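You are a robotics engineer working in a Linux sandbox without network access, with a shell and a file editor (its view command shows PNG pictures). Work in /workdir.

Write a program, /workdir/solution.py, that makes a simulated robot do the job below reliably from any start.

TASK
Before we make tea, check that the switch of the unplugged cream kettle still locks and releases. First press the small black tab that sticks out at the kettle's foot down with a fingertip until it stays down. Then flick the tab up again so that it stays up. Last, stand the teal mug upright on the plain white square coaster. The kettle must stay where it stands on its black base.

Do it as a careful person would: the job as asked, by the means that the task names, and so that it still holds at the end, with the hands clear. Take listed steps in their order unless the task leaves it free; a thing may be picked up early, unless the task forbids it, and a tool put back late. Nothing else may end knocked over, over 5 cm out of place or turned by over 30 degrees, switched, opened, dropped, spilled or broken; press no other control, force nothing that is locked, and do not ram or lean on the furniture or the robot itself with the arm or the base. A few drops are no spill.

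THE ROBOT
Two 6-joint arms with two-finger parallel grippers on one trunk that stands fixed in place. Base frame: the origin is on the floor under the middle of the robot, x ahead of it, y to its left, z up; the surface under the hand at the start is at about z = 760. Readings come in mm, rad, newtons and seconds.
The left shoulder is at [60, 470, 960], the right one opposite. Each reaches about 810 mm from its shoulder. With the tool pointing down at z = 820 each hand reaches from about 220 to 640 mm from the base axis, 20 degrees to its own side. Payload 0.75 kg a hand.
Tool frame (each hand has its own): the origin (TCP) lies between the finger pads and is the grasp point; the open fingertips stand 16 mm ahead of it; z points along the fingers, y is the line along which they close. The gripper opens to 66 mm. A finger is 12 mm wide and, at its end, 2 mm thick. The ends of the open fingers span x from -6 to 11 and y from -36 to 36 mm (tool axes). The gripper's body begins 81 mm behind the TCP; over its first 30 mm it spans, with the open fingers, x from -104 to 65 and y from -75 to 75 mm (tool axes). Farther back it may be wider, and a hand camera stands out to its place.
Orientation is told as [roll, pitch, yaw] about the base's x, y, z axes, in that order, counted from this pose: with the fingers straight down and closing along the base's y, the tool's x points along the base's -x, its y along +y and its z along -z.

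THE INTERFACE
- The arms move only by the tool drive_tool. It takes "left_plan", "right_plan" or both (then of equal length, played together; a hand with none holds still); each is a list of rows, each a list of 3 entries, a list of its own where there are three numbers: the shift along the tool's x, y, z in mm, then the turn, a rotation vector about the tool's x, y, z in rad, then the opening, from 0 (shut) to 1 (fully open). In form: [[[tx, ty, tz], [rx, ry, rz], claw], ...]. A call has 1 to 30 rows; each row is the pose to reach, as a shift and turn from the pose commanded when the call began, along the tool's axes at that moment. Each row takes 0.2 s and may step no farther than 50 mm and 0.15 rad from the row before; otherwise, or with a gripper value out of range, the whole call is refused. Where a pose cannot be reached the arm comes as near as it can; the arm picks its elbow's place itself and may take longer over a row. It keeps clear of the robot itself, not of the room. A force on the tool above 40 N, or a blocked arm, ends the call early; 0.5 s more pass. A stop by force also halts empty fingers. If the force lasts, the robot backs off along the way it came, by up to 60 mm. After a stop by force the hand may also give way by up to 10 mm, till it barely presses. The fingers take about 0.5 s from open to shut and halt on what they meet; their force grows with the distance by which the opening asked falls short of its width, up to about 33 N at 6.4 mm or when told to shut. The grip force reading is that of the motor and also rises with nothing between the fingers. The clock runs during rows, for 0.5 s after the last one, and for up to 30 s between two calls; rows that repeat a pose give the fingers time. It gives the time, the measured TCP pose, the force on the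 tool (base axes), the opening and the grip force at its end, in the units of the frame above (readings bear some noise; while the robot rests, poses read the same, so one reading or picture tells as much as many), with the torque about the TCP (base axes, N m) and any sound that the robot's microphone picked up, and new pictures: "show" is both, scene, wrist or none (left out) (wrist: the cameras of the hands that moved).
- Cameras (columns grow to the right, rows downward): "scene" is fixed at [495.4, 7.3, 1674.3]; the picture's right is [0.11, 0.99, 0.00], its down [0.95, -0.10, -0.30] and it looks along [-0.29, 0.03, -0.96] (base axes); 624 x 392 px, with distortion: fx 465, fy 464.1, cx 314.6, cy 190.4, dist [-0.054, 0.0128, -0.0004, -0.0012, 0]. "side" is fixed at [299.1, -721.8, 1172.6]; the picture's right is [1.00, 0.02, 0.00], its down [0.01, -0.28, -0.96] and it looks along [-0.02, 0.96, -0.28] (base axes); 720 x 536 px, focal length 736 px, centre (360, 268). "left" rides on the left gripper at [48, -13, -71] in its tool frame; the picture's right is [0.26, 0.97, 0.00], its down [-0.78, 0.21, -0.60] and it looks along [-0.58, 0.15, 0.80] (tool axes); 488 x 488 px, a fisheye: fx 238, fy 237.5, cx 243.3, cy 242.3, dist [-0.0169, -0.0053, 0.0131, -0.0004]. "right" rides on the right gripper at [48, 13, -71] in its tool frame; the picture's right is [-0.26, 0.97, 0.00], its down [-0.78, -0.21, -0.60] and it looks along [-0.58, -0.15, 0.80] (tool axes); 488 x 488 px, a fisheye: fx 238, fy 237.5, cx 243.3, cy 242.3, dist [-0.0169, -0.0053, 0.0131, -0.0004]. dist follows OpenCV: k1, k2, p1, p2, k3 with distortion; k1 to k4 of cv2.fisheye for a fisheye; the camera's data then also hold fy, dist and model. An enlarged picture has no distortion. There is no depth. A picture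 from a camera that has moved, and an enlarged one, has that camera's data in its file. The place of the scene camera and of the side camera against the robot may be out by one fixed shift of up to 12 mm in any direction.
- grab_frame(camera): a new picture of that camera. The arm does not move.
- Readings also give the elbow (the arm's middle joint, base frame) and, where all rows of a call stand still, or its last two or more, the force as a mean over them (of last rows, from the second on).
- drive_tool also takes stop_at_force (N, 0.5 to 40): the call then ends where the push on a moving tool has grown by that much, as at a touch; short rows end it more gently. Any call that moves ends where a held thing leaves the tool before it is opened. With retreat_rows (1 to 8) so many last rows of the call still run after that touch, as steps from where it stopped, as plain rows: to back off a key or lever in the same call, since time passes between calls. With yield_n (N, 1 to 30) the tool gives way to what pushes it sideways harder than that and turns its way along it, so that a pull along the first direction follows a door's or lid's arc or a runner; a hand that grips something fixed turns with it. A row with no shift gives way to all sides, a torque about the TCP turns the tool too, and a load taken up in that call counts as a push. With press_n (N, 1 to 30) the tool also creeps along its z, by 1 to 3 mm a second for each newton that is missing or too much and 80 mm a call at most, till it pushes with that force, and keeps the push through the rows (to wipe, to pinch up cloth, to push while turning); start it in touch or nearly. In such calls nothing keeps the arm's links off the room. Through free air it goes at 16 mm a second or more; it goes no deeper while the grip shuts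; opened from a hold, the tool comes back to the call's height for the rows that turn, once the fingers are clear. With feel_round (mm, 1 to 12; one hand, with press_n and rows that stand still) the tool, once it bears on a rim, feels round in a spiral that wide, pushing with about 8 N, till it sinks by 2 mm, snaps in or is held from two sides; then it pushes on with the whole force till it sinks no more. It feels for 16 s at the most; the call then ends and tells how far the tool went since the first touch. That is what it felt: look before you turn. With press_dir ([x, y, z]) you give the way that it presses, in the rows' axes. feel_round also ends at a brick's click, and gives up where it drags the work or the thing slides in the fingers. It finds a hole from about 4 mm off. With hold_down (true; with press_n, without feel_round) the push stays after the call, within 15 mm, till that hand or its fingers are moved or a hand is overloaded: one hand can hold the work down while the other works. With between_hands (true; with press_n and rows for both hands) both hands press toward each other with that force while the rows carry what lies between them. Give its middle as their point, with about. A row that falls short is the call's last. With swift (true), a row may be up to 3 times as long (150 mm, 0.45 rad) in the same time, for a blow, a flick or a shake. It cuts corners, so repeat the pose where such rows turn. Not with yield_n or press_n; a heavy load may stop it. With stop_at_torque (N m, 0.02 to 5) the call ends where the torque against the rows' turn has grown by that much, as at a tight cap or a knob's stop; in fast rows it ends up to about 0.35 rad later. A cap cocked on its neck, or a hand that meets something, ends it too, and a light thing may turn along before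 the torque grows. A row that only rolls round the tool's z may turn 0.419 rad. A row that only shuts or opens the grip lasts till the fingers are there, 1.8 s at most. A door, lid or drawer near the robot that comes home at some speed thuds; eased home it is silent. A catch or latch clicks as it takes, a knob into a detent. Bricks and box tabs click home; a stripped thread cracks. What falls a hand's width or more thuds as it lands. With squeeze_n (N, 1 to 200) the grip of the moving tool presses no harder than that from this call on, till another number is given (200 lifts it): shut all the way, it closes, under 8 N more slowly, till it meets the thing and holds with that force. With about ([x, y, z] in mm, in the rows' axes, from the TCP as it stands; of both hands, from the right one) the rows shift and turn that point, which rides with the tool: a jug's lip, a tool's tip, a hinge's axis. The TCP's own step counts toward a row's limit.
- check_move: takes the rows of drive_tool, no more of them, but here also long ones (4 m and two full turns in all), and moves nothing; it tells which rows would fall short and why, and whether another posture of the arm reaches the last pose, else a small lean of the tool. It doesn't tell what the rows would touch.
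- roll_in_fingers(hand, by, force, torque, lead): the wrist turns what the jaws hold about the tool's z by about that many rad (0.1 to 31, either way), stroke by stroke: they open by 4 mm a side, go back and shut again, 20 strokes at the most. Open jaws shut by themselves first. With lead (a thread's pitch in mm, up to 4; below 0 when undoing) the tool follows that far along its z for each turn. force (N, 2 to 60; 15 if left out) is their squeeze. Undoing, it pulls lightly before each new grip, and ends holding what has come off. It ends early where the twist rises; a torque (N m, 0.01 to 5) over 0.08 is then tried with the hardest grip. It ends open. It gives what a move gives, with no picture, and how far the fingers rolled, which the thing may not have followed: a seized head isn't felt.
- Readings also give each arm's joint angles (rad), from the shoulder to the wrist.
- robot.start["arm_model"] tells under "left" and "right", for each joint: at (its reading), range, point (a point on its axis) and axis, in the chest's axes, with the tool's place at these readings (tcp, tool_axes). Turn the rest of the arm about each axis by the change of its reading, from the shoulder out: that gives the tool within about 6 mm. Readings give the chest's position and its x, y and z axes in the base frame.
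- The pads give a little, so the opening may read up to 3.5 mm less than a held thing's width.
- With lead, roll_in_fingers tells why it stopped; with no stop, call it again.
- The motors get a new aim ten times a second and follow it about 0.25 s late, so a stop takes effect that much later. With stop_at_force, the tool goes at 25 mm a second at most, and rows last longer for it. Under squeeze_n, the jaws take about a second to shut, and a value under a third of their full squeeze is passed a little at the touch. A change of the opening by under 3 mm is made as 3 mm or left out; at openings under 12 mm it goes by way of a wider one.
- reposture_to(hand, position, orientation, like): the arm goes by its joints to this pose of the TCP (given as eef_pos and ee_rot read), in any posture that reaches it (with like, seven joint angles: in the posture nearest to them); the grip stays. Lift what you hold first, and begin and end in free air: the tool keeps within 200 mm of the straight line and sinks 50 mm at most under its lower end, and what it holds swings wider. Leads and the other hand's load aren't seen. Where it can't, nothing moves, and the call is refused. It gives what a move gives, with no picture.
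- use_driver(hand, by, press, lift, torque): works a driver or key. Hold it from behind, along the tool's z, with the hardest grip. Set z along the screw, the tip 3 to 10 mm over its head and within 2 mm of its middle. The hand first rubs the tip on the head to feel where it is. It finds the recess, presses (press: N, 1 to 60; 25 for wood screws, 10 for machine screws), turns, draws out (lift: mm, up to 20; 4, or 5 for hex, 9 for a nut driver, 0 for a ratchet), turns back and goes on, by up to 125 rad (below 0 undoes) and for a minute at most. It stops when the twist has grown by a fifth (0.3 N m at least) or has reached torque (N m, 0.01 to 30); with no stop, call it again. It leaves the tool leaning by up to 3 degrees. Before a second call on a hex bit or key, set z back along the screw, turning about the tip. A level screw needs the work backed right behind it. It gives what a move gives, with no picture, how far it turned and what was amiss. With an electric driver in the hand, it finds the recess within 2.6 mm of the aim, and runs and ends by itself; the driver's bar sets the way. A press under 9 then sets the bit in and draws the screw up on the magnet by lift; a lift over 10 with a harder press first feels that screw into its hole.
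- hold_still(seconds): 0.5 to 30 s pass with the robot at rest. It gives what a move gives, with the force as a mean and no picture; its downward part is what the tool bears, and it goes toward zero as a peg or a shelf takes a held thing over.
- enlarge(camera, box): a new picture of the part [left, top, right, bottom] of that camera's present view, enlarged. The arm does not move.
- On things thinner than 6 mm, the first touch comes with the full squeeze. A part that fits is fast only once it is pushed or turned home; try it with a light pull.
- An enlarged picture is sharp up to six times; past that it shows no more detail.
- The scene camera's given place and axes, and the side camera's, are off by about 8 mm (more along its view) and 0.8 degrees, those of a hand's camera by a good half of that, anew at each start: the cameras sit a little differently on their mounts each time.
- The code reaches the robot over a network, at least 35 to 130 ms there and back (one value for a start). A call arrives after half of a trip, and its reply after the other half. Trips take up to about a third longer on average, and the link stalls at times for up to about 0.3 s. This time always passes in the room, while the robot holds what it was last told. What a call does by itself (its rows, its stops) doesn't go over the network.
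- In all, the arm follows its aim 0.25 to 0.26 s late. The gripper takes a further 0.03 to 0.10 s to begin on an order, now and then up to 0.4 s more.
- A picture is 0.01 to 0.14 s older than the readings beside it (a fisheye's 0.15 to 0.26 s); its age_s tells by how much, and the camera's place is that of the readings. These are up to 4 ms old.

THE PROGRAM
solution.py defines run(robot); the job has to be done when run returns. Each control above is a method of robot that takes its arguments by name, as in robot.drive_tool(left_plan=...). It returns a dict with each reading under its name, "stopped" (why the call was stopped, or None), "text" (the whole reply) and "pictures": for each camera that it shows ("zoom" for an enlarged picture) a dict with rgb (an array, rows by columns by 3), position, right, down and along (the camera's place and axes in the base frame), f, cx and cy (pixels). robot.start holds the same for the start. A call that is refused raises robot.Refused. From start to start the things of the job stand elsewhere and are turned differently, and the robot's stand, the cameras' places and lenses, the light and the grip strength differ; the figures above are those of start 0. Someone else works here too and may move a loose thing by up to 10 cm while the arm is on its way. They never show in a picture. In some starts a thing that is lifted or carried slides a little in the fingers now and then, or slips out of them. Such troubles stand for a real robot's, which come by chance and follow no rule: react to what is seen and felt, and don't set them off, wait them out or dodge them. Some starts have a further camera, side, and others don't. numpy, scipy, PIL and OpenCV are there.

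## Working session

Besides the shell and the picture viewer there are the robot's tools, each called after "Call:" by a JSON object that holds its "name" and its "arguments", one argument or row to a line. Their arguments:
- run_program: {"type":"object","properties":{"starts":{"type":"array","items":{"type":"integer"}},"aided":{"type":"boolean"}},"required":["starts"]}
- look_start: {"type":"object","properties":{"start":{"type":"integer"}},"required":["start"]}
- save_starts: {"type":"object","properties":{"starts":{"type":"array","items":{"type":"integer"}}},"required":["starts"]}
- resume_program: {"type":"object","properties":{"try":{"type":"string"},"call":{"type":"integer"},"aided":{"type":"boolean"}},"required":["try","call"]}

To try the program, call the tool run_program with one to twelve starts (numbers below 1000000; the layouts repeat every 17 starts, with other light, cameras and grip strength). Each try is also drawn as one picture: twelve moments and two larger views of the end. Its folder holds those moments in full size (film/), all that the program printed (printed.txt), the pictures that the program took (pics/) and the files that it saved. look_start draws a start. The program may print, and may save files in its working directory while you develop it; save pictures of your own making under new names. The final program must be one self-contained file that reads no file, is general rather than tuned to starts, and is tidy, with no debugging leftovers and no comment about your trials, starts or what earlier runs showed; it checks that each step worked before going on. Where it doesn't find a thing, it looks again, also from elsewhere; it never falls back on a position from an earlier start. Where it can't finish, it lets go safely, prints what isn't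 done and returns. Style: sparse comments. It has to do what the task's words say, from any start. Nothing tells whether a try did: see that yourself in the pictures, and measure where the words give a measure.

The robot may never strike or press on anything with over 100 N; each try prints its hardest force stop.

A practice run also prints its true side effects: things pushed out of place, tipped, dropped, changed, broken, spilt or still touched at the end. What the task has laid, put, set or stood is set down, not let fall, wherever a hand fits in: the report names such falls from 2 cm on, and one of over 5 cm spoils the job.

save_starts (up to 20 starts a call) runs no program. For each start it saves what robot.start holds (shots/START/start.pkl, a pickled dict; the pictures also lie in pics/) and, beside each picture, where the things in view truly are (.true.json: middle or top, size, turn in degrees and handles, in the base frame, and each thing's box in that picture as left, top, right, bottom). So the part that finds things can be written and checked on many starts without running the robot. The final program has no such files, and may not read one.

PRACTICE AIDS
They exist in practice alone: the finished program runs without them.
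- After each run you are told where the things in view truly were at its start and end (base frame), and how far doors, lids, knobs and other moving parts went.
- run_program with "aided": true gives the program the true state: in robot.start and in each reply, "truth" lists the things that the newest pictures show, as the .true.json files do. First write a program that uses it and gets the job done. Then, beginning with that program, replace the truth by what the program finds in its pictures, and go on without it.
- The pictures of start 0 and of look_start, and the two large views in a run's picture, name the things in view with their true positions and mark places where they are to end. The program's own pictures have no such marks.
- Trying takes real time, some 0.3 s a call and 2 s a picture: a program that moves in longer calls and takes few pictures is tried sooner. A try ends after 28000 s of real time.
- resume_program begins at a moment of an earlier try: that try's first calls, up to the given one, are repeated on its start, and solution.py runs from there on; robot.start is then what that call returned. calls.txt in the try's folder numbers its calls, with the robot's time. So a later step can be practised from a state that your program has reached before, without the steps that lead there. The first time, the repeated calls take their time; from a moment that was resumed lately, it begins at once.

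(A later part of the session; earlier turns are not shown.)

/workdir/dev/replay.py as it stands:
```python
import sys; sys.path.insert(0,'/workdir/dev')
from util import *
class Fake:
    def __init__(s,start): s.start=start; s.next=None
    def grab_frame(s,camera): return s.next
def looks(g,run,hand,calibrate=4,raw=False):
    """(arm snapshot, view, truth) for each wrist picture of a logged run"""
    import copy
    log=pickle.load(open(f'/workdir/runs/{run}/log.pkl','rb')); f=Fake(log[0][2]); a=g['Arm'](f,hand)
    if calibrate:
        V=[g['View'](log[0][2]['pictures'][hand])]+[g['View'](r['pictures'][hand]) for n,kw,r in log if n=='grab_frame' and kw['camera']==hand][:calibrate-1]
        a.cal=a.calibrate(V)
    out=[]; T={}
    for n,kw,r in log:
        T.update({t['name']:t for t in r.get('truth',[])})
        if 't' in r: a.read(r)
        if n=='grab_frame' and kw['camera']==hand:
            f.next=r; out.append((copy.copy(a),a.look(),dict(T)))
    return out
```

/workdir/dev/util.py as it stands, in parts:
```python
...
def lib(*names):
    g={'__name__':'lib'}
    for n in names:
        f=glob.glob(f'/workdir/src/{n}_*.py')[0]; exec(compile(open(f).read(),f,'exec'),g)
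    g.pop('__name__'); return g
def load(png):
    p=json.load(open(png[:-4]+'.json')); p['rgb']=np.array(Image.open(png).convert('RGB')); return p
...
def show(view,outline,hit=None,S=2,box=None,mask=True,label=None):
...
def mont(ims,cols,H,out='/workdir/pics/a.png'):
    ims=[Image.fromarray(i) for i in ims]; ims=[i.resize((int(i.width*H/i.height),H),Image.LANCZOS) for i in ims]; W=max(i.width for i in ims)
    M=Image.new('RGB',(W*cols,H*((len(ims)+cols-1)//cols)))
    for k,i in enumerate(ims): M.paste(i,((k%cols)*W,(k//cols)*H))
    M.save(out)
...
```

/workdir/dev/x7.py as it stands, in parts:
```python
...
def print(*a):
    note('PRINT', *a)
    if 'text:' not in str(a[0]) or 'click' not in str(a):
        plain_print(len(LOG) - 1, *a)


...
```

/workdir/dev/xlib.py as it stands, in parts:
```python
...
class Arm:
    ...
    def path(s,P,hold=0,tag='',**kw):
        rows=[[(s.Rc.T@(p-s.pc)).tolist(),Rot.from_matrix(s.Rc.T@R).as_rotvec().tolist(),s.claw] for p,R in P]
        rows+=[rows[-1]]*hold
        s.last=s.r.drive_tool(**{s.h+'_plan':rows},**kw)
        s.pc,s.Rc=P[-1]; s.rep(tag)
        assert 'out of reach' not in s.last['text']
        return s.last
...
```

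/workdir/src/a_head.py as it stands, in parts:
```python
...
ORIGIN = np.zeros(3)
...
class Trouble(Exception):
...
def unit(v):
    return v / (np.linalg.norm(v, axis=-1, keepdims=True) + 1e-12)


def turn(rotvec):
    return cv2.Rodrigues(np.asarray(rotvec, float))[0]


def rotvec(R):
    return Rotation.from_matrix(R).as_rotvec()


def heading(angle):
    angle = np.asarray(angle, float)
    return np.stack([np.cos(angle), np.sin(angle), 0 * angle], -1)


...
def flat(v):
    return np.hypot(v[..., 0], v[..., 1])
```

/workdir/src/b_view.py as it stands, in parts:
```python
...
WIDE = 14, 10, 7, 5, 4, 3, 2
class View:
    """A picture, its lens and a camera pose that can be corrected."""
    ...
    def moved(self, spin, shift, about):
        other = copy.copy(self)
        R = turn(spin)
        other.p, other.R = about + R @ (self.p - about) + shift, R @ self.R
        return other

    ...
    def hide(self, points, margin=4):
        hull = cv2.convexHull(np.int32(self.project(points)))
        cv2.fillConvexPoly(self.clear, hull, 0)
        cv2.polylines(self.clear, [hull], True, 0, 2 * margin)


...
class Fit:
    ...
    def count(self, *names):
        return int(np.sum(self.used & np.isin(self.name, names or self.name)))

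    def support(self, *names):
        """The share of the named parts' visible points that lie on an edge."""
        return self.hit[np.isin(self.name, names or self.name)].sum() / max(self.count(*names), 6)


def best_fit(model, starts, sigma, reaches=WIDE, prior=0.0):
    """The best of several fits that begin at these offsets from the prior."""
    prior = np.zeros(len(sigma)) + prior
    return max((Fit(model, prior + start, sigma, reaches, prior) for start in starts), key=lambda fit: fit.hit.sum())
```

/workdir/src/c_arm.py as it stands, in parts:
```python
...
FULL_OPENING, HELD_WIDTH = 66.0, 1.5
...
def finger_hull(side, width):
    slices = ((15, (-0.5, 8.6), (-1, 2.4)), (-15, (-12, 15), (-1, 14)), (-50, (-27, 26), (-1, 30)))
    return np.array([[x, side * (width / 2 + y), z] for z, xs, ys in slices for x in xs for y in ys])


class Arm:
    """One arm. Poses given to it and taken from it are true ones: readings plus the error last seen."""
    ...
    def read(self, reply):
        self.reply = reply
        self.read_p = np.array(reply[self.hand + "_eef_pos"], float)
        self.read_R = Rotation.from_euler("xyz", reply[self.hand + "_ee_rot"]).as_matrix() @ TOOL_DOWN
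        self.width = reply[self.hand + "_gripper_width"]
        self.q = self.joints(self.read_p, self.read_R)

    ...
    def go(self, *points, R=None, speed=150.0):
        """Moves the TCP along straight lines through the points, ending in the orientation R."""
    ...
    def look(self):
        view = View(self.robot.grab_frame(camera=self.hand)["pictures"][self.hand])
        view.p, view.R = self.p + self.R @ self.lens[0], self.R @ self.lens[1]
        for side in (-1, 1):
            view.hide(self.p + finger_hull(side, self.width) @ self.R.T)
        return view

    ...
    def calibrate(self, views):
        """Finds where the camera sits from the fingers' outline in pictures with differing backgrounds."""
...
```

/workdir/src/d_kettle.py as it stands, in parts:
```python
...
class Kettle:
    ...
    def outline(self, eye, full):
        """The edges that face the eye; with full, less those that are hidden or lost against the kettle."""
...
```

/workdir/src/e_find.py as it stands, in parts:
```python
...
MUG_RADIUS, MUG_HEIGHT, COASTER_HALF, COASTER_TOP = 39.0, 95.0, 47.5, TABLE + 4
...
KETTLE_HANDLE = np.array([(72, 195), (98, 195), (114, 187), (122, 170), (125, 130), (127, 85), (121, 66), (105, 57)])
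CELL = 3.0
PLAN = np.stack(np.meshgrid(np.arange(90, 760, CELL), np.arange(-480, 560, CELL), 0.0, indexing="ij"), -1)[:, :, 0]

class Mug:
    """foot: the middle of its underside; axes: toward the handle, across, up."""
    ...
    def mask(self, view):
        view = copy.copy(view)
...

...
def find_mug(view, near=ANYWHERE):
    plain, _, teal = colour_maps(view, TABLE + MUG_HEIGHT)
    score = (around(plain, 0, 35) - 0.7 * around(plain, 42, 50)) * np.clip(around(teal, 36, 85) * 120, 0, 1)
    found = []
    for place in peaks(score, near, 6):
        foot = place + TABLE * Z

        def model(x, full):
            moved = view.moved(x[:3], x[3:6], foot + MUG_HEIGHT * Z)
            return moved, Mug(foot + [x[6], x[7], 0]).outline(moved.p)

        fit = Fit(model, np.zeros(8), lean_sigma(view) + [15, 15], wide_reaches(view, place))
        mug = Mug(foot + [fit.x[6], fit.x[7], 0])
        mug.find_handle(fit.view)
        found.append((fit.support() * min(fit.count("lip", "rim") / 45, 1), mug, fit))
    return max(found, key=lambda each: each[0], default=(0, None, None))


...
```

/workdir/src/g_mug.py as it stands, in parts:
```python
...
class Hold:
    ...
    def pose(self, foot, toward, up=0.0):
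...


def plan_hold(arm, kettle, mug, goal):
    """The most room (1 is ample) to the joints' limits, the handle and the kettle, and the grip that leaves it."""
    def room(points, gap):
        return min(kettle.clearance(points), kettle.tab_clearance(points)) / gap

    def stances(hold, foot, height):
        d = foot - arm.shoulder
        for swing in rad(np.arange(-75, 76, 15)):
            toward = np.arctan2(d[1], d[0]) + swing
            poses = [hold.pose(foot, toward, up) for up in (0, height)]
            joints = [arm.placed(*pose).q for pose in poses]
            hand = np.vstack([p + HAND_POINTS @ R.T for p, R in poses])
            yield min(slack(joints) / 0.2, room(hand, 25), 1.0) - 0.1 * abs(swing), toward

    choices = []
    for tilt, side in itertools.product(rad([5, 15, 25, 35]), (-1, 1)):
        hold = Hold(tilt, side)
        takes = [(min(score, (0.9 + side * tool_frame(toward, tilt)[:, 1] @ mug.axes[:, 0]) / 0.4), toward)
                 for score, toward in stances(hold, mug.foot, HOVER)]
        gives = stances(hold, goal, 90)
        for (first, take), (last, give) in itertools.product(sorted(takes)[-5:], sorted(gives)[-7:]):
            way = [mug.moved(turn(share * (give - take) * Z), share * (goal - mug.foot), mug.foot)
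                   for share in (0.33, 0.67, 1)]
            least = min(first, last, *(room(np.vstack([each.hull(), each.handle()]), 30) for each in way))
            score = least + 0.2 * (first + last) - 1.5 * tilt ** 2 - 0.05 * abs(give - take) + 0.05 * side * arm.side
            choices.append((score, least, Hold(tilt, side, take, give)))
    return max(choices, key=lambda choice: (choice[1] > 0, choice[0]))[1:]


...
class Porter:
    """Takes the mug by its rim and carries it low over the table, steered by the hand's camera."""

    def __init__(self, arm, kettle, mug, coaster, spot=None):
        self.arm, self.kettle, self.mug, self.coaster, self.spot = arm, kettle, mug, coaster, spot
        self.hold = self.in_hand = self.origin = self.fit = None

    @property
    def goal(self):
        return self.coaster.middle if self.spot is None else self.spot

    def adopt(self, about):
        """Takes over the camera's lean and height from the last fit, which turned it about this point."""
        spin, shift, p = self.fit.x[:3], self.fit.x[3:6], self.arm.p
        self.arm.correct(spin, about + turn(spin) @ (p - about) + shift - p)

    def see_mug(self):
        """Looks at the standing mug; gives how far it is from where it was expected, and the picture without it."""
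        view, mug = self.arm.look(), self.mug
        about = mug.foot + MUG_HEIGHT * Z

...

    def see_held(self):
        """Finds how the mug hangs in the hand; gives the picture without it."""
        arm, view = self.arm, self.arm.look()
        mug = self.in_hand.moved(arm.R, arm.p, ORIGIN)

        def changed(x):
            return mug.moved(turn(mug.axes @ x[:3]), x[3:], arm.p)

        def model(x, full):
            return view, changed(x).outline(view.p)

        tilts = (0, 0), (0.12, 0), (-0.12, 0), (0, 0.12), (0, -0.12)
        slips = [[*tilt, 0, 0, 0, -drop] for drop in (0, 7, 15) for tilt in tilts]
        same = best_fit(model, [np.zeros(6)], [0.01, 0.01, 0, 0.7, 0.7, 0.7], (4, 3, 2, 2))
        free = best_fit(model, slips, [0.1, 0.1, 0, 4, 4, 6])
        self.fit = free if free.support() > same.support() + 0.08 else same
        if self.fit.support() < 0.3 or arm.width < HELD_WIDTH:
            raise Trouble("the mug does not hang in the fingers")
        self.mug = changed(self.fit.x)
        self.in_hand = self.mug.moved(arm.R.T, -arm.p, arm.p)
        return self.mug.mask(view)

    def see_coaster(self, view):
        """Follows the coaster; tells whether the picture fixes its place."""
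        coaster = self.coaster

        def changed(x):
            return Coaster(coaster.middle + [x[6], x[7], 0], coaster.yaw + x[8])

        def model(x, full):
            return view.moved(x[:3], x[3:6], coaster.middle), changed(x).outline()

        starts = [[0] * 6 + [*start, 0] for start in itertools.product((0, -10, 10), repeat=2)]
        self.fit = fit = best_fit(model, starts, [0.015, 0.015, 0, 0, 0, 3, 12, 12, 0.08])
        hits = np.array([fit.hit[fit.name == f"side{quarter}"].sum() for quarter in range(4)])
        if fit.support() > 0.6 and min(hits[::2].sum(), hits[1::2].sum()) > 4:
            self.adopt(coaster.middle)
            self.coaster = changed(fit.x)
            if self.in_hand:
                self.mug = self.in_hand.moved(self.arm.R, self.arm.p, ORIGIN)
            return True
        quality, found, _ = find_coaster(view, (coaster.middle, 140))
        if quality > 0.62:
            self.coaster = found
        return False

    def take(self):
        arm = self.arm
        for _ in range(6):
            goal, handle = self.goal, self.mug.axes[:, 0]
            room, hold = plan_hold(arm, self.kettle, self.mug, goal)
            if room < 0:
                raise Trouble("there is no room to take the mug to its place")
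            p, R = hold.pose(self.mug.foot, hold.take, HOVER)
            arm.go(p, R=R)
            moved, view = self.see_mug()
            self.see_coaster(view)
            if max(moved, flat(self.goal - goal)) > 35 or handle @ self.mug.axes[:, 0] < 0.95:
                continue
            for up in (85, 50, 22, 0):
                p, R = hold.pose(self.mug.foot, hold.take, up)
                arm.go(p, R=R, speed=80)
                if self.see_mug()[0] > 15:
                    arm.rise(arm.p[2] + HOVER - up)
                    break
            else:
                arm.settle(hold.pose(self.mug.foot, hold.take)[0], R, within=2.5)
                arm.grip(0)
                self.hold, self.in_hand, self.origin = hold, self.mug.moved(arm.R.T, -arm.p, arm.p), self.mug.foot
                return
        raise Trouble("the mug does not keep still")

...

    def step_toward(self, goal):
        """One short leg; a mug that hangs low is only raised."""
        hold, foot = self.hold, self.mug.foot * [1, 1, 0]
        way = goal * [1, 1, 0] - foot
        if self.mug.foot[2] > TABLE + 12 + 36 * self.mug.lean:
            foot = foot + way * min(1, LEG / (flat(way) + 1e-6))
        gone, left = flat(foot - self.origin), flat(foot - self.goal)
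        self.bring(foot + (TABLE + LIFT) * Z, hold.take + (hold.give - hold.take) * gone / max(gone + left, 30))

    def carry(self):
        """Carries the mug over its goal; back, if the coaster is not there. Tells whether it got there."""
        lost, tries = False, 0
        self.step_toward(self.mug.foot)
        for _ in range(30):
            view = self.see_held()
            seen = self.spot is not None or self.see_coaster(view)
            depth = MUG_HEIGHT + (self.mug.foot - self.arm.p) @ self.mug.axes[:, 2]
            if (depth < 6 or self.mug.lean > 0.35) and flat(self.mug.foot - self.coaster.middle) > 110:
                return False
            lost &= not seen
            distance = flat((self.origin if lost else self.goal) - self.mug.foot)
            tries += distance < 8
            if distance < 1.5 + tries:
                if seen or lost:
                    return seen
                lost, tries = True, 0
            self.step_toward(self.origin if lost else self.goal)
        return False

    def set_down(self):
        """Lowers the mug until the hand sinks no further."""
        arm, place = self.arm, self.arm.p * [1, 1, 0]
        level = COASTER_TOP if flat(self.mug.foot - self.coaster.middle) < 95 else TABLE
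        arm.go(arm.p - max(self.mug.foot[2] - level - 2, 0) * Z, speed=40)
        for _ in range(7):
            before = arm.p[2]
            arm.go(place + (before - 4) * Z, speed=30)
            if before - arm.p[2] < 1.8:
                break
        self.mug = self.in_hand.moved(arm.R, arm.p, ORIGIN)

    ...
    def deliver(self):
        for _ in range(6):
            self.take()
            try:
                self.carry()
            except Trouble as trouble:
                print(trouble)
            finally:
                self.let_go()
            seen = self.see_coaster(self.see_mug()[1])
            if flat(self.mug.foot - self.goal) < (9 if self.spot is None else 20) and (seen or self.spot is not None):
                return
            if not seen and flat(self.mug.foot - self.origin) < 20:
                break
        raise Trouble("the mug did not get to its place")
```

Call:
{"name": "run_program", "arguments": {
  "starts": [210,211,219],
  "aided": true
}}

```text
start 210: the program ran to its end; ended at 257 s after 207 calls; force stops 0; side effects: none; picture: runs/018_start210/film.png
truly, at the start (base frame, mm): kettle switch middle [397.0, 169.0, 798.0], turned to 0.0 degrees (shut 0.0, open 14.0); mug middle [406.0, 58.0, 807.0], turned -1.0 degrees; blank coaster middle [256.0, 40.0, 762.0], turned 72.0 degrees; kettle lid middle [354.0, 270.0, 975.0], turned to -0.0 degrees (shut 0.0, open 82.0); kettle middle [381.0, 267.0, 874.0], turned -5.0 degrees; gift tag middle [530.0, 30.0, 761.0], turned -88.0 degrees; gift tag middle [530.0, 100.0, 761.0], turned -86.0 degrees; kettle base middle [350.0, 270.0, 771.0], turned -5.0 degrees; embosser plate middle [655.0, -170.0, 796.0], slid to 0.0 (shut 0.0, open 185.0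); kettle cord middle [345.0, 423.0, 769.0]; kettle plug middle [390.0, 470.0, 774.0], turned -90.0 degrees; tape dispenser middle [520.0, -380.0, 796.0], turned -90.0 degrees; gift tag middle [645.0, 100.0, 761.0], turned -85.0 degrees
truly, at the end (base frame, mm): kettle switch middle [397.0, 169.0, 798.0], turned to 0.0 degrees (shut 0.0, open 14.0); mug middle [276.0, 51.0, 811.0], turned 19.0 degrees; blank coaster middle [257.0, 43.0, 762.0], turned 72.0 degrees; kettle lid middle [354.0, 270.0, 975.0], turned to -0.0 degrees (shut 0.0, open 82.0); kettle middle [381.0, 267.0, 874.0], turned -5.0 degrees; kettle cord middle [345.0, 423.0, 769.0]; kettle plug middle [390.0, 470.0, 774.0], turned -90.0 degrees; seal press lever middle [637.0, 530.0, 912.0], turned to -0.0 degrees (shut 0.0, open 38.0); tape dispenser middle [520.0, -380.0, 796.0], turned -90.0 degrees; kettle base middle [350.0, 270.0, 771.0], turned -5.0 degrees; hole punch lever middle [638.0, 680.0, 883.0], turned to -0.0 degrees (shut 0.0, open 32.0)
truly, parts that move: kettle switch turns from 0 (shut) to 14 (open) degrees: 0 at the start, 0 to 14 on the way, 0 at the end; kettle lid turns from 0 (shut) to 82 (open) degrees: -0 at the start, -0 to -0 on the way, -0 at the end; embosser plate slides from 0 (shut) to 185 (open) mm: 0 at the start, 0 to 0 on the way, 0 at the end; seal press lever turns from 0 (shut) to 38 (open) degrees: -0 at the start, -0 to -0 on the way, -0 at the end; hole punch lever turns from 0 (shut) to 32 (open) degrees: -0 at the start, -0 to -0 on the way, -0 at the end; foil press power switch slides from 0 (shut) to 12 (open) mm: 0 at the start, 0 to 0 on the way, 0 at the end; embosser roller turns from 0 (shut) to 360 (open) degrees: 0 at the start, 0 to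 0 on the way, 0 at the end
207 done

start 211: the program ran to its end; ended at 143 s after 103 calls; force stops 0; side effects: none; picture: runs/018_start211/film.png
truly, at the start (base frame, mm): kettle switch middle [447.0, 119.0, 798.0], turned to 0.0 degrees (shut 0.0, open 14.0); mug middle [390.0, -164.0, 807.0], turned -13.0 degrees; blank coaster middle [460.0, 37.0, 762.0], turned -8.0 degrees; kettle lid middle [403.0, 220.0, 975.0], turned to -0.0 degrees (shut 0.0, open 82.0); kettle middle [431.0, 217.0, 874.0], turned -5.0 degrees; kettle base middle [400.0, 220.0, 771.0], turned -5.0 degrees; kettle cord middle [394.0, 373.0, 769.0]; gift tag middle [580.0, 50.0, 761.0], turned -86.0 degrees; kettle plug middle [440.0, 420.0, 774.0], turned -90.0 degrees; gift tag middle [580.0, -20.0, 761.0], turned -88.0 degrees
truly, at the end (base frame, mm): kettle switch middle [447.0, 119.0, 798.0], turned to 0.0 degrees (shut 0.0, open 14.0); mug middle [482.0, 41.0, 811.0], turned -8.0 degrees; blank coaster middle [460.0, 37.0, 762.0], turned -8.0 degrees; kettle lid middle [403.0, 220.0, 975.0], turned to -0.0 degrees (shut 0.0, open 82.0); kettle plug middle [440.0, 420.0, 774.0], turned -90.0 degrees; kettle cord middle [394.0, 373.0, 769.0]; kettle middle [431.0, 217.0, 874.0], turned -5.0 degrees; tape dispenser middle [570.0, -430.0, 796.0], turned -90.0 degrees; seal press lever middle [687.0, 480.0, 912.0], turned to -0.0 degrees (shut 0.0, open 38.0); kettle base middle [400.0, 220.0, 771.0], turned -5.0 degrees
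truly, parts that move: kettle switch turns from 0 (shut) to 14 (open) degrees: 0 at the start, 0 to 14 on the way, 0 at the end; kettle lid turns from 0 (shut) to 82 (open) degrees: -0 at the start, -0 to -0 on the way, -0 at the end; seal press lever turns from 0 (shut) to 38 (open) degrees: -0 at the start, -0 to -0 on the way, -0 at the end; embosser plate slides from 0 (shut) to 185 (open) mm: 0 at the start, 0 to 0 on the way, 0 at the end
103 done

start 219: the program ran to its end; ended at 585 s after 462 calls; force stops 0; side effects: none; picture: runs/018_start219/film.png
truly, at the start (base frame, mm): kettle switch middle [397.0, 169.0, 798.0], turned to 0.0 degrees (shut 0.0, open 14.0); mug middle [477.0, -94.0, 807.0], turned 162.0 degrees; blank coaster middle [270.0, -14.0, 762.0], turned 151.0 degrees; kettle lid middle [353.0, 270.0, 975.0], turned to -0.0 degrees (shut 0.0, open 82.0); kettle middle [381.0, 267.0, 874.0], turned -5.0 degrees; kettle base middle [350.0, 270.0, 771.0], turned -5.0 degrees; gift tag middle [530.0, 30.0, 761.0], turned -88.0 degrees; gift tag middle [530.0, 100.0, 761.0], turned -86.0 degrees; kettle cord middle [344.0, 423.0, 769.0]; embosser plate middle [655.0, -170.0, 796.0], slid to 0.0 (shut 0.0, open 185.0); kettle plug middle [390.0, 470.0, 774.0], turned -90.0 degrees; gift tag middle [645.0, 100.0, 761.0], turned -85.0 degrees; tape dispenser middle [520.0, -380.0, 796.0], turned -90.0 degrees
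truly, at the end (base frame, mm): kettle switch middle [397.0, 169.0, 798.0], turned to 0.0 degrees (shut 0.0, open 14.0); mug middle [485.0, -85.0, 807.0], turned 160.0 degrees; blank coaster middle [270.0, -14.0, 762.0], turned 151.0 degrees; kettle lid middle [354.0, 270.0, 975.0], turned to -0.0 degrees (shut 0.0, open 82.0); kettle middle [381.0, 267.0, 874.0], turned -5.0 degrees; kettle plug middle [390.0, 470.0, 774.0], turned -90.0 degrees; kettle cord middle [344.0, 423.0, 769.0]; seal press lever middle [637.0, 530.0, 912.0], turned to -0.0 degrees (shut 0.0, open 38.0); kettle base middle [350.0, 270.0, 771.0], turned -5.0 degrees; tape dispenser middle [520.0, -380.0, 796.0], turned -90.0 degrees; foil press power switch middle [605.0, -413.0, 796.0], slid to 0.0 (shut 0.0, open 12.0); hole punch lever middle [637.0, 680.0, 883.0], turned to -0.0 degrees (shut 0.0, open 32.0)
truly, parts that move: kettle switch turns from 0 (shut) to 14 (open) degrees: 0 at the start, 0 to 14 on the way, 0 at the end; kettle lid turns from 0 (shut) to 82 (open) degrees: -0 at the start, -0 to -0 on the way, -0 at the end; embosser plate slides from 0 (shut) to 185 (open) mm: 0 at the start, 0 to 0 on the way, 0 at the end; seal press lever turns from 0 (shut) to 38 (open) degrees: -0 at the start, -0 to -0 on the way, -0 at the end; hole punch lever turns from 0 (shut) to 32 (open) degrees: -0 at the start, -0 to -0 on the way, -0 at the end; foil press power switch slides from 0 (shut) to 12 (open) mm: 0 at the start, 0 to 0 on the way, 0 at the end; embosser crank turns from 0 (shut) to 800 (open) degrees: 0 at the start, 0 to 0 on the way, 0 at the end; embosser roller turns from 0 (shut) to 360 (open) degrees: 0 at the start, 0 to 0 on the way, 0 at the end
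111 the mug did not get to its place
160 the mug did not get to its place
210 the mug did not get to its place
258 the mug did not get to its place
307 the mug did not get to its place
356 the mug did not get to its place
408 the mug did not get to its place
460 the mug did not get to its place
462 not done: stand the mug on the coaster
```

```bash
cd /workdir && grep -E ' (coas|hold|set) ' runs/018_start219/notes.txt | sed -E 's/lean [0-9.]+ //; s/ w [0-9.]+//' | cut -c1-175 | head -17; echo;  grep -E ' (held|hold|set) ' runs/018_start210/notes.txt | sed -E 's/C \[[^]]*\] //; s/\[2[0-9. ]+, 4[0-9.]+\] w/w/' | cut -c1-140 | tail -42
```

```text
64 coas sup 0.17 n3 foot [497.5 -84.3 760. ] C [268.9 -22.6] | true [495.1 -99.9] 760.0 0 [270.0, -14.0] depth -103 False
76 hold [ 5.  39.9 50. ] 1 spot None
78 coas sup 0.00 n0 foot [494.6 -89.6 767.8] C [268.9 -22.6] | true [ 493.2 -102.6] 763.0 3 [270.0, -14.0] depth 21 False
80 coas sup 0.00 n0 foot [497.1 -89.6 780. ] C [268.9 -22.6] | true [ 494.1 -103.9] 776.0 2 [270.0, -14.0] depth 21 False
82 coas sup 0.00 n0 foot [456.8 -77.5 780.6] C [268.9 -22.6] | true [455.3 -93.2] 777.0 1 [270.0, -14.0] depth 22 False
84 coas sup 0.88 n8 foot [414.7 -65.3 779.6] C [268.9 -22.6] | true [413.4 -81.6] 776.0 1 [270.0, -14.0] depth 22 False
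86 coas sup 0.57 n14 foot [375.9 -53.9 780.7] C [268.9 -22.6] | true [375.6 -71. ] 777.0 1 [270.0, -14.0] depth 22 False
88 coas sup 0.25 n18 foot [335.2 -42.2 779.2] C [268.9 -22.6] | true [336.7 -60.3] 775.0 2 [270.0, -14.0] depth 22 False
90 coas sup 0.12 n34 foot [298.3 -29.6 777.5] C [268.9 -22.6] | true [300.8 -47.6] 773.0 2 [270.0, -14.0] depth 21 False
92 coas sup 0.08 n37 foot [267.5 -21.3 778.4] C [268.9 -22.6] | true [270.9 -40.3] 774.0 2 [270.0, -14.0] depth 21 False
94 coas sup 0.15 n33 foot [308.7 -33.3 781.3] C [268.9 -22.6] | true [310.8 -51.6] 777.0 2 [270.0, -14.0] depth 21 False
96 coas sup 0.34 n17 foot [348.5 -44.9 780.7] C [268.9 -22.6] | true [349.7 -62.6] 778.0 1 [270.0, -14.0] depth 22 False
98 coas sup 0.77 n13 foot [388.3 -55.8 777.6] C [268.9 -22.6] | true [388.6 -73. ] 775.0 1 [270.0, -14.0] depth 22 False
100 coas sup 0.83 n6 foot [429.1 -66.7 778.1] C [268.9 -22.6] | true [428.4 -82.6] 776.0 1 [270.0, -14.0] depth 22 False
102 coas sup 0.00 n0 foot [469.4 -76.3 779. ] C [268.9 -22.6] | true [467.3 -91.2] 777.0 1 [270.0, -14.0] depth 22 False
104 coas sup 0.00 n0 foot [495.6 -84.5 779. ] C [268.9 -22.6] | true [493.1 -99.9] 777.0 1 [270.0, -14.0] depth 22 False
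107 set down [496.6 -81.3 763.7]

20 hold [25.  58.3 46.1] -1 spot [432. -84. 760.]
22 held sup 0.89 n65 foot [381.3  58.3 767.7] lean 2.1 | true [383.   54.7] 765.0 2 w 6.0 depth 19 
24 held sup 0.87 n65 foot [383.3  59.1 781.7] lean 0.6 | true [386.   53.7] 780.0 0 w 6.0 depth 19 
26 held sup 0.80 n79 foot [383.8  32.3 769.3] lean 11.5 | true [404.  20.] 770.0 1 w 4.7 depth 7 
28 held sup 0.99 n75 foot [396.8  25.  781.2] lean 9.9 | true [394.  24.] 772.0 10 w 4.1 depth 4 
31 set down [398.3  28.3 765.4]
46 hold [15.  55.7 46.1] -1 spot [432. -84. 760.]
48 held sup 0.84 n64 foot [397.8  21.4 769.3] lean 1.0 | true [399.  19.] 768.0 1 w 4.0 depth 22 
50 held sup 0.89 n64 foot [398.   22.6 781.2] lean 0.3 | true [399.  19.] 780.0 1 w 4.0 depth 22 
52 held sup 0.85 n64 foot [410.8 -17.6 779.7] lean 0.2 | true [412.  -21.7] 779.0 0 w 4.0 depth 22 
54 held sup 0.86 n63 foot [422.5 -57.2 780.1] lean 0.2 | true [424. -61.] 779.0 0 w 4.0 depth 22 
56 held sup 0.85 n63 foot [432.1 -83.  779.5] lean 0.5 | true [433.1 -87. ] 778.0 0 w 4.0 depth 22 
61 set down [432.6 -81.2 760.5]
129 hold [ 5.  46.6 69.2] -1 spot None
131 held sup 0.83 n65 foot [429.  -83.6 770.4] lean 1.1 | true [431.  -85.7] 768.0 1 w 3.6 depth 22 
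133 held sup 0.81 n64 foot [429.4 -83.1 778.9] lean 0.2 | true [431.  -85.7] 777.0 0 w 3.6 depth 22 
135 held sup 0.83 n64 foot [398.3 -56.1 780. ] lean 0.2 | true [400. -59.] 777.0 0 w 3.6 depth 22 
137 held sup 0.91 n64 foot [363.6 -30.8 778.4] lean 0.2 | true [364.1 -33.7] 777.0 1 w 3.6 depth 22 
139 held sup 0.99 n68 foot [329.5  -6.  775.1] lean 0.8 | true [330.3 -10.3] 773.0 1 w 3.6 depth 17 
141 held sup 0.81 n68 foot [295.8  16.7 782.1] lean 0.4 | true [296.6  13.4] 780.0 1 w 3.5 depth 16 
143 held sup 0.63 n68 foot [262.3  40.  778.4] lean 0.3 | true [262.9  36.1] 776.0 1 w 3.5 depth 16 
145 held sup 0.65 n65 foot [243.1  48.8 784.8] lean 3.8 | true [254.9  40.1] 777.0 1 w 3.5 depth 24 
147 held sup 0.54 n65 foot [254.7  44.1 778.5] lean 0.4 | true [264.   36.8] 768.0 4 w 3.5 depth 24 
150 set down [255.7  47.9 772.7]
166 hold [ 5.  68.1 69.2] -1 spot None
168 held sup 0.52 n67 foot [262.2  41.9 768.4] lean 0.6 | true [262.   38.8] 767.0 2 w 3.5 depth 20 
170 held sup 0.59 n67 foot [260.5  43.3 779.9] lean 0.9 | true [260.9  39.1] 776.0 1 w 3.5 depth 21 
172 held sup 0.69 n65 foot [246.3  50.5 789.9] lean 4.3 | true [259.   41.8] 782.0 1 w 3.5 depth 29 
174 held sup 0.56 n65 foot [257.2  46.  779.4] lean 0.1 | true [268.   38.8] 769.0 4 w 3.5 depth 29 
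177 set down [257.4  49.7 772.7]
192 hold [ 5.  67.6 69.1] -1 spot None
194 held sup 0.57 n68 foot [269.2  40.1 769.4] lean 1.0 | true [269.   37.8] 767.0 1 w 3.7 depth 19 
196 held sup 0.71 n66 foot [268.1  42.8 779. ] lean 1.2 | true [268.   38.8] 778.0 1 w 3.7 depth 19 
198 held sup 0.70 n66 foot [258.3  47.8 782.6] lean 0.5 | true [258.   43.8] 780.0 0 w 3.7 depth 19 
201 set down [258.3  49.8 765.1]
```

```bash
cd /workdir && cat > dev/ed.py <<'E'
def edit(f,*pairs):
    s=open('/workdir/src/'+f).read()
    for a,b in pairs:
        assert s.count(a)==1,(f,a,s.count(a))
        s=s.replace(a,b)
    open('/workdir/src/'+f,'w').write(s)
def between(f,a,b,new):
    s=open('/workdir/src/'+f).read(); i=s.index(a); j=s.index(b,i) if b else len(s)
    open('/workdir/src/'+f,'w').write(s[:i]+new+s[j:])
E
python - <<'E'
import sys; sys.path.insert(0,'dev')
from ed import *
edit('g_mug.py',
 ("+ 0.05 * side * arm.side","+ 0.15 * side * arm.side"),
 ("""        self.hold = self.in_hand = self.origin = self.fit = None
""","""        self.hold = self.in_hand = self.origin = self.fit = None
        self.sighted = False
"""),
 ("""            self.coaster = changed(fit.x)
""","""            self.coaster, self.sighted = changed(fit.x), True
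"""),
 ("""    def take(self):
""","""    def sight_coaster(self, hold):
        \"\"\"Goes to look at the coaster, and from farther back if the mug hides it.\"\"\"
        for up, back in ((90, 0), (90, 0), (110, 60), (110, 60)):
            p, R = hold.pose(self.coaster.middle, hold.give, up)
            self.arm.go(p - back * heading(hold.give), R=R)
            near = flat(self.mug.foot - self.coaster.middle) < 80
            if self.see_coaster(self.see_mug()[1] if near else self.mug.mask(self.arm.look())):
                return
        raise Trouble("the hand's camera does not make out the coaster")

    def take(self):
"""),
 ("for _ in range(6):\n            goal, handle","for _ in range(7):\n            goal, handle"),
 ("""            self.see_coaster(view)
            if max(moved""","""            self.see_coaster(view)
            if self.spot is None and not self.sighted:
                self.sight_coaster(hold)
                continue
            if max(moved"""),
 ("""    def step_toward(self, goal):""","""    def step_toward(self, goal):"""))
between('g_mug.py','    def carry(self):','    def set_down(self):','''    def carry(self):
        """Carries the mug over its goal, or until it has slid too far in the fingers."""
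        tries = 0
        self.step_toward(self.mug.foot)
        for _ in range(20):
            view = self.see_held()
            if self.spot is None:
                self.see_coaster(view)
            if (self.depth < 6 or self.mug.lean > 0.35) and flat(self.mug.foot - self.coaster.middle) > 110:
                return
            distance = flat(self.goal - self.mug.foot)
            tries += distance < 8
            if distance < 1.5 + tries:
                return
            self.step_toward(self.goal)

''')
between('g_mug.py','            seen = self.see_coaster(self.see_mug()[1])','        raise Trouble("the mug did not get','''            seen = self.see_coaster(self.see_mug()[1])
            if self.spot is None and not seen and flat(self.mug.foot - self.goal) < 40:
                self.sight_coaster(self.hold)
            if flat(self.mug.foot - self.goal) < (9 if self.spot is None else 20):
                return
''')
edit('g_mug.py',("""    def adopt(self, about):""","""    @property
    def depth(self):
        \"\"\"How far below the rim the fingers hold the mug.\"\"\"
        return MUG_HEIGHT + self.in_hand.foot @ self.in_hand.axes[:, 2]

    def adopt(self, about):"""))
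E
cat dev/theld.py; cat dev/util.py | head -40
```

```text
import sys; sys.path.insert(0,'dev')
from replay import *
g=lib('a','b','c','d','e','f','g'); globals().update(g)
import copy
R0=RISES.copy(); res={}
for d in sorted(glob.glob('runs/01[012]_*')):
    log=pickle.load(open(d+'/log.pkl','rb')); F=pickle.load(open(d+'/fits.pkl','rb')); T={}
    a=Arm(Fake(log[0][2]),'right'); fs={f[-1]:f for f in F if f[0]=='held'}
    for n,(name,kw,r) in enumerate(log):
        T.update({t['name']:t for t in r.get('truth',[])})
        if 't' in r: a.read(r)
        if n not in fs: continue
        _,p,R,pts,used,hit,_=fs[n]; v=View(r['pictures']['right']); v.p,v.R=p,R
        TR=R@a.lens[1].T; tp=p-TR@a.lens[0]
        for side in(-1,1): v.hide(tp+finger_hull(side,a.width)@TR.T)
        c=pts[:72].mean(0); x=unit(pts[0]-c); y=unit(pts[18]-c); ax=np.array([x,y,np.cross(x,y)]).T; mug=Mug(c-93.1*ax[:,2],ax)
        for name,w,mask in(('old',0,0),('mask',0,1),('warm.5',-.5,1),('warm1',-1,1)):
            RISES[TEAL,0]=w; u=copy.copy(v); u.clear=v.clear.copy()
            if mask and unit(v.p-mug.foot)@mug.axes[:,0]>0: u.hide(mug.handle((-9,9)),5)
            ch=lambda x:mug.moved(turn(mug.axes@x[:3]),x[3:],tp)
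            f=best_fit(lambda x,full:(u,ch(x).outline(u.p)),[np.zeros(6)],[.1,.1,0,4,4,6],(7,5,4,3,2))
            m=ch(f.x); res.setdefault(name,[]).append((f.support(),np.degrees(m.lean),flat(m.foot-mug.foot),(np.degrees(m.lean)-T['mug']['tilt']) if T else np.nan))
for k,v in res.items():
    v=np.array(v); print(k,len(v),'support pct',np.percentile(v[:,0],[0,5,25,50]),'lean',np.percentile(v[:,1],[50,90,100]),'shift',np.percentile(v[:,2],[50,90,100]),'lean err rms %.2f'%np.sqrt(np.nanmean(v[:,3]**2)))
import sys, glob, json, pickle, os
from PIL import Image
import numpy as np
np.set_printoptions(precision=2,suppress=True,linewidth=200)
def lib(*names):
    g={'__name__':'lib'}
    for n in names:
        f=glob.glob(f'/workdir/src/{n}_*.py')[0]; exec(compile(open(f).read(),f,'exec'),g)
    g.pop('__name__'); return g
def load(png):
    p=json.load(open(png[:-4]+'.json')); p['rgb']=np.array(Image.open(png).convert('RGB')); return p
def start(s): return pickle.load(open(f'/workdir/shots/{s}/start.pkl','rb'))
def truth(s):
    T={}
    for f in sorted(glob.glob(f'/workdir/shots/{s}/pics/*.true.json')):
        for t in json.load(open(f))['things']: T.setdefault(t['name'],t)
    return T
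def show(view,outline,hit=None,S=2,box=None,mask=True,label=None):
    import cv2
    im=np.clip(view.rgb,0,255).astype(np.uint8)
    if mask: im[view.clear==0]=im[view.clear==0]//2+np.array([0,0,60],np.uint8)
    im=cv2.resize(im,None,fx=S,fy=S,interpolation=cv2.INTER_CUBIC)
    if outline is not None:
      uv=view.project(outline.points)
      for i,(u,ok) in enumerate(zip(uv,outline.used&view.sees(uv))):
        if ok: cv2.circle(im,tuple(int(a) for a in np.round(((u+.5)*S-.5)*16)),20,(0,255,0) if hit is None or hit[i]>.5 else (255,0,0),-1,cv2.LINE_AA,4)
    if box=='auto':
        u=uv[outline.used&view.sees(uv)]; c=(u.min(0)+u.max(0))/2; h=(u.max(0)-u.min(0)).max()/2+12; box=[c[0]-h,c[1]-h,c[0]+h,c[1]+h]
    if box is not None: im=np.array(Image.fromarray(im).crop([int(b*S) for b in box]))
    if label: im=im.copy(); cv2.putText(im,label,(4,16),0,.55,(255,255,0),1,cv2.LINE_AA)
    return im
def mont(ims,cols,H,out='/workdir/pics/a.png'):
    ims=[Image.fromarray(i) for i in ims]; ims=[i.resize((int(i.width*H/i.height),H),Image.LANCZOS) for i in ims]; W=max(i.width for i in ims)
    M=Image.new('RGB',(W*cols,H*((len(ims)+cols-1)//cols)))
    for k,i in enumerate(ims): M.paste(i,((k%cols)*W,(k//cols)*H))
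    M.save(out)
def bundle(g,jobs,shape,ssig,reaches=(4,3,2,2,2),verbose=True):
    """jobs: list of dict(model=f(x,shape,full),x,sigma,prior). Joint fit of shared shape."""
    shape=np.array(shape,float); s0=shape.copy(); ssig=np.array(ssig,float); fr=np.flatnonzero(ssig)
    for reach in reaches:
```

```bash
cd /workdir && cat > dev/held2.py <<'E'
import sys; sys.path.insert(0,'/workdir/dev')
from replay import *
g=lib('a','b','c','d','e','f','g'); globals().update(g)
def cases(d):
    """(n, view in the tool frame, logged fit in the tool frame, previous one, truth row, TCP height)"""
    log=pickle.load(open(d+'/log.pkl','rb')); F=pickle.load(open(d+'/fits.pkl','rb')); T={}
    pics=[r['pictures']['right'] for n,kw,r in log if n=='grab_frame' and kw['camera']=='right']
    f=Fake(log[0][2]); a=Arm(f,'right'); a.calibrate([View(log[0][2]['pictures']['right'])]+[View(p) for p in pics[:2]])
    fs={f[-1]:f for f in F if f[0]=='held'}; prev=None
    for n,(name,kw,r) in enumerate(log):
        T.update({t['name']:t for t in r.get('truth',[])})
        if 't' in r: a.read(r)
        if a.width>20: prev=None
        if n not in fs: continue
        _,p,R,pts,used,hit,_=fs[n]; v=View(r['pictures']['right']); v.p,v.R=a.lens
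        TR=R@a.lens[1].T; tp=p-TR@a.lens[0]
        for side in(-1,1): v.hide(finger_hull(side,a.width))
        c=pts[:72].mean(0); x=unit(pts[0]-c); y=unit(pts[18]-c); ax=np.array([x,y,np.cross(x,y)]).T
        mug=Mug(c-93.1*ax[:,2],ax).moved(TR.T,-tp,tp)
        yield n,v,mug,prev,T.get('mug'),tp,TR,hit
        prev=mug
if __name__=='__main__':
    ims=[]
    for n,v,mug,prev,t,tp,TR,hit in cases('runs/'+sys.argv[1]):
        if str(n) in sys.argv[2:]:
            ims+=[show(v,mug.outline(v.p),hit,box=[0,20,300,320],label='%d fit'%n),show(v,prev.outline(v.p),None,box=[0,20,300,320],label='previous')]
    mont(ims,4,340)
E
python dev/held2.py 018_start210 26 145 172 143
```

```text
(no output)
```

View /workdir/pics/a.png

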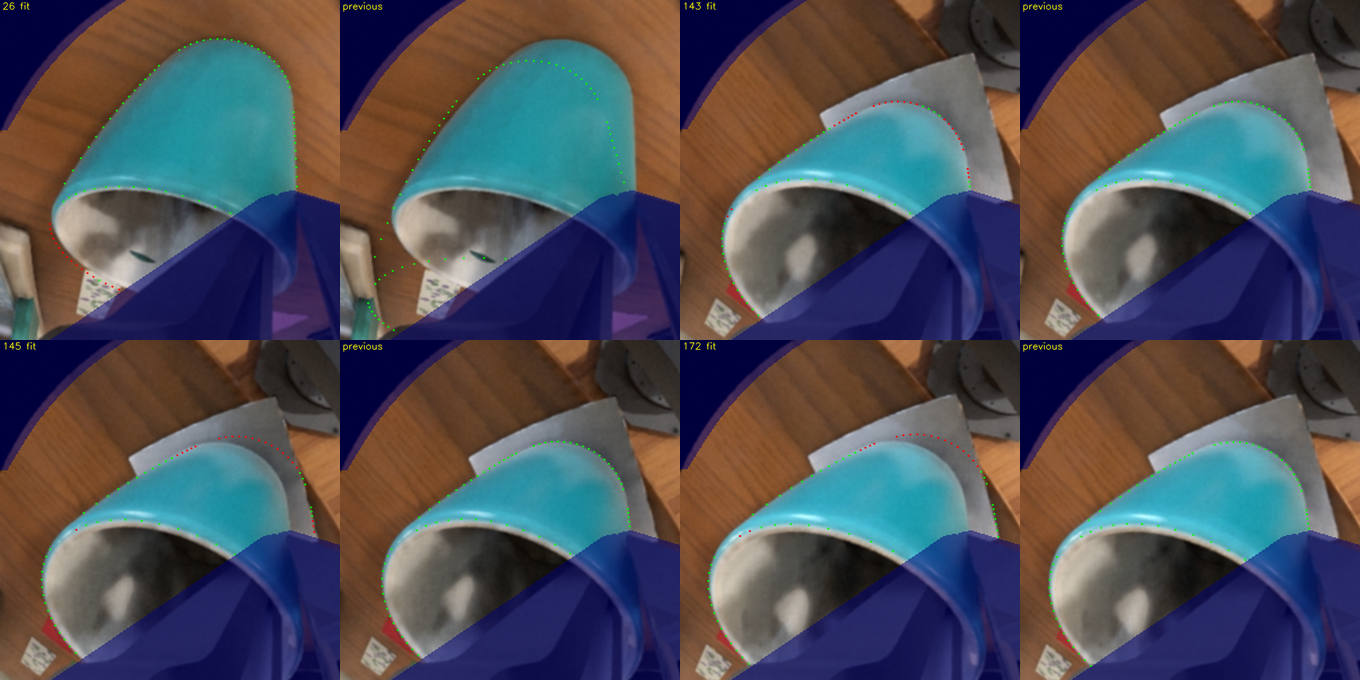

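```bash
cd /workdir && cat > dev/held3.py <<'E'
import sys; sys.path.insert(0,'/workdir/dev')
from held2 import *
from multiprocessing import Pool
def get(d):
    out=[]
    try:
        for n,v,mug,prev,t,tp,TR,hit in cases(d):
            if prev is None: continue
            w=mug.moved(TR,tp,ORIGIN); dep=lambda m:95+m.foot@m.axes[:,2]
            rim=lambda m:m.foot+75*m.axes[:,2]
            if np.linalg.norm(mug.foot-prev.foot)>4: out.append('%s %d ddepth %.0f shift %s rot %s lean %.0f true %s hits %.0f'%(d[5:],n,dep(mug)-dep(prev),np.round(rim(mug)-rim(prev)),np.degrees(rotvec(turn(np.cross(prev.axes[:,2],mug.axes[:,2])))).round(),np.degrees(w.lean),t and t['tilt'],hit.sum()))
    except Exception as e: out.append(d+' '+repr(e))
    return out
if __name__=='__main__':
    for o in Pool(2).imap(get,sorted(glob.glob('runs/01[2-68]_*'))):
        for l in o: print(l)
E
timeout 550 python dev/held3.py
```

```text
012_start107 73 ddepth -5 shift [ 8.  0. 12.] rot [-14.  -0.   4.] lean 15 true None hits 52
012_start107 75 ddepth -7 shift [-3. -0.  0.] rot [12. -0. -3.] lean 12 true None hits 57
012_start108 26 ddepth -9 shift [ 6.  0. 17.] rot [-12.  -1.   5.] lean 14 true None hits 75
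012_start108 28 ddepth -2 shift [-6. -1. -5.] rot [13. -1. -5.] lean 15 true None hits 65
012_start110 103 ddepth -10 shift [ 2.  0. 10.] rot [-1. -1.  0.] lean 2 true None hits 68
013_start111 78 ddepth -15 shift [ 3. -1. 16.] rot [-3. -1.  1.] lean 3 true None hits 60
013_start131 81 ddepth -9 shift [1. 0. 9.] rot [-0. -3.  0.] lean 3 true None hits 57
013_start132 120 ddepth -4 shift [-1. -1.  5.] rot [-2.  1.  0.] lean 2 true None hits 54
013_start132 122 ddepth -4 shift [0. 0. 5.] rot [-0. -0.  0.] lean 1 true None hits 56
016_start159 116 ddepth -11 shift [ 3.  0. 10.] rot [ 1. -2.  0.] lean 3 true None hits 61
016_start171 24 ddepth -6 shift [1. 0. 6.] rot [-0.  3. -0.] lean 2 true None hits 54
016_start178 106 ddepth -8 shift [ 1. -1.  9.] rot [-1.  1.  0.] lean 2 true None hits 61
018_start210 26 ddepth -12 shift [ 7.  1. 17.] rot [-10.   0.   5.] lean 12 true 1 hits 63
018_start210 28 ddepth -3 shift [-4. -3. -1.] rot [ 9. -0. -4.] lean 10 true 10 hits 74
018_start210 139 ddepth -5 shift [1. 0. 5.] rot [-1. -1.  0.] lean 1 true 1 hits 67
018_start210 145 ddepth 8 shift [ 0.  6. -6.] rot [-4. -1.  0.] lean 4 true 1 hits 42
018_start210 172 ddepth 8 shift [ 1.  7. -6.] rot [-4. -0.  0.] lean 4 true 1 hits 45
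018_start211 85 ddepth -10 shift [ 3. -1. 12.] rot [-3. -2.  1.] lean 4 true 4 hits 73
```

```bash
cd /workdir && python - <<'E'
import sys; sys.path.insert(0,'dev')
from ed import *
between('g_mug.py','    def see_held(self):','    def see_coaster(self, view):','''    def see_held(self):
        """Finds how the mug hangs in the hand; gives the picture without it."""
        arm, view = self.arm, self.arm.look()
        mug = self.in_hand.moved(arm.R, arm.p, ORIGIN)

        def changed(x):
            return mug.moved(turn(mug.axes @ x[:3]), arm.R @ x[3:], arm.p)

        def model(x, full):
            return view, changed(x).outline(view.p)

        fit = best_fit(model, [np.zeros(6)], [0.01, 0.01, 0, 0.7, 0.7, 0.7], (4, 3, 2, 2))
        if fit.support() < 0.8:
            tilts = (0, 0), (0.1, 0), (-0.1, 0), (0, 0.1), (0, -0.1)
            slips = [[*tilt, 0, 0, 0, slide] for slide in (0, 5, 10, 15, 20) for tilt in tilts]
            slipped = best_fit(model, slips, [0.07, 0.07, 0, 4, 2, 10], WIDE[1:])
            # The wall is faint against the coaster, so a slip has to show at the rim too.
            if slipped.support() > fit.support() + 0.08 and slipped.support(*RIM) > fit.support(*RIM) + 0.1:
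                fit = slipped
        if fit.support() < 0.3 or arm.width < HELD_WIDTH:
            raise Trouble("the mug does not hang in the fingers")
        self.fit, self.mug = fit, changed(fit.x)
        self.in_hand = self.mug.moved(arm.R.T, -arm.p, arm.p)
        return self.mug.mask(view)

''')
edit('e_find.py',('CELL = 3.0\n','RIM = "lip", "rim"\nCELL = 3.0\n'),('fit.count("lip", "rim")','fit.count(*RIM)'))
E
cat > dev/held4.py <<'E'
import sys; sys.path.insert(0,'/workdir/dev')
from held2 import *
from multiprocessing import Pool
class A: pass
def get(d):
    out=[]; st=[]; P=Porter(None,None,None,None); a=P.arm=A(); a.R,a.p,a.width=np.eye(3),ORIGIN,4
    for n,v,mug,prev,t,tp,TR,hit in cases(d):
        if prev is None: P.in_hand=mug; continue
        before=P.in_hand; a.look=lambda:v
        try: P.see_held()
        except Trouble: out.append('%s %d lost'%(d[5:],n)); continue
        m=P.in_hand; lean=np.degrees(m.moved(TR,tp,ORIGIN).lean); rim=lambda m:m.foot+75*m.axes[:,2]
        if t: st.append((lean-t['tilt'],np.degrees(mug.moved(TR,tp,ORIGIN).lean)-t['tilt']))
        if np.linalg.norm(m.foot-before.foot)>4 or np.linalg.norm(m.foot-mug.foot)>4: out.append('%s %d shift %s rot %s lean %.0f true %s hits %.0f (old %.0f) sup %.2f'%(d[5:],n,np.round(rim(m)-rim(before)),np.degrees(rotvec(turn(np.cross(before.axes[:,2],m.axes[:,2])))).round(),lean,t and t['tilt'],P.fit.hit.sum(),hit.sum(),P.fit.support()))
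    return out,st
if __name__=='__main__':
    S=[]
    for o,st in Pool(2).imap(get,sorted(glob.glob('runs/'+sys.argv[1]+'_*'))):
        S+=st
        for l in o: print(l)
    print(len(S),np.sqrt(np.mean(np.square(S),0)),np.abs(S).max(0))
E
timeout 550 python dev/held4.py '01[2-68]'
```

```text
012_start107 73 lost
012_start107 75 shift [ 5. -0. 11.] rot [-2. -0.  1.] lean 12 true None hits 58 (old 57) sup 0.78
012_start108 26 shift [ 6.  0. 17.] rot [-12.  -1.   5.] lean 14 true None hits 72 (old 75) sup 0.95
012_start108 28 shift [-6. -1. -5.] rot [13. -1. -5.] lean 14 true None hits 65 (old 65) sup 0.93
012_start110 103 shift [ 2.  0. 10.] rot [-1. -1.  0.] lean 2 true None hits 67 (old 68) sup 0.96
013_start111 78 shift [ 3. -1. 17.] rot [-3. -1.  1.] lean 3 true None hits 56 (old 60) sup 0.71
013_start131 81 shift [1. 0. 9.] rot [-0. -3.  0.] lean 3 true None hits 57 (old 57) sup 0.80
013_start132 120 shift [-1. -1.  5.] rot [-2.  1.  0.] lean 2 true None hits 54 (old 54) sup 0.82
013_start132 122 shift [ 0. -0.  5.] rot [-0. -0.  0.] lean 1 true None hits 56 (old 56) sup 0.84
016_start159 116 shift [ 3. -0. 11.] rot [ 1. -2.  0.] lean 2 true None hits 66 (old 61) sup 0.90
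016_start171 24 shift [ 1. -0.  7.] rot [-0.  3. -0.] lean 2 true None hits 54 (old 54) sup 0.76
016_start178 106 shift [ 1. -1.  9.] rot [-1.  1.  0.] lean 2 true None hits 62 (old 61) sup 0.90
018_start210 26 lost
018_start210 28 shift [ 3. -1. 16.] rot [-1.  0.  1.] lean 10 true 10 hits 74 (old 74) sup 0.99
018_start210 139 shift [ 1. -0.  6.] rot [-1. -1.  0.] lean 1 true 1 hits 67 (old 67) sup 0.99
018_start210 145 shift [-0.  0. -0.] rot [ 0. -0. -0.] lean 0 true 1 hits 36 (old 42) sup 0.53
018_start210 147 shift [ 0. -0.  0.] rot [-0.  0. -0.] lean 4 true 4 hits 38 (old 35) sup 0.56
018_start210 172 shift [-0.  0. -0.] rot [-0.  0.  0.] lean 1 true 1 hits 34 (old 45) sup 0.50
018_start210 174 shift [ 0. -0.  0.] rot [-0.  0.  0.] lean 5 true 4 hits 38 (old 36) sup 0.57
018_start211 85 shift [ 3. -1. 12.] rot [-3. -2.  1.] lean 4 true 4 hits 73 (old 73) sup 0.96
214 [1.06 1.16] [4.45 4.45]
```

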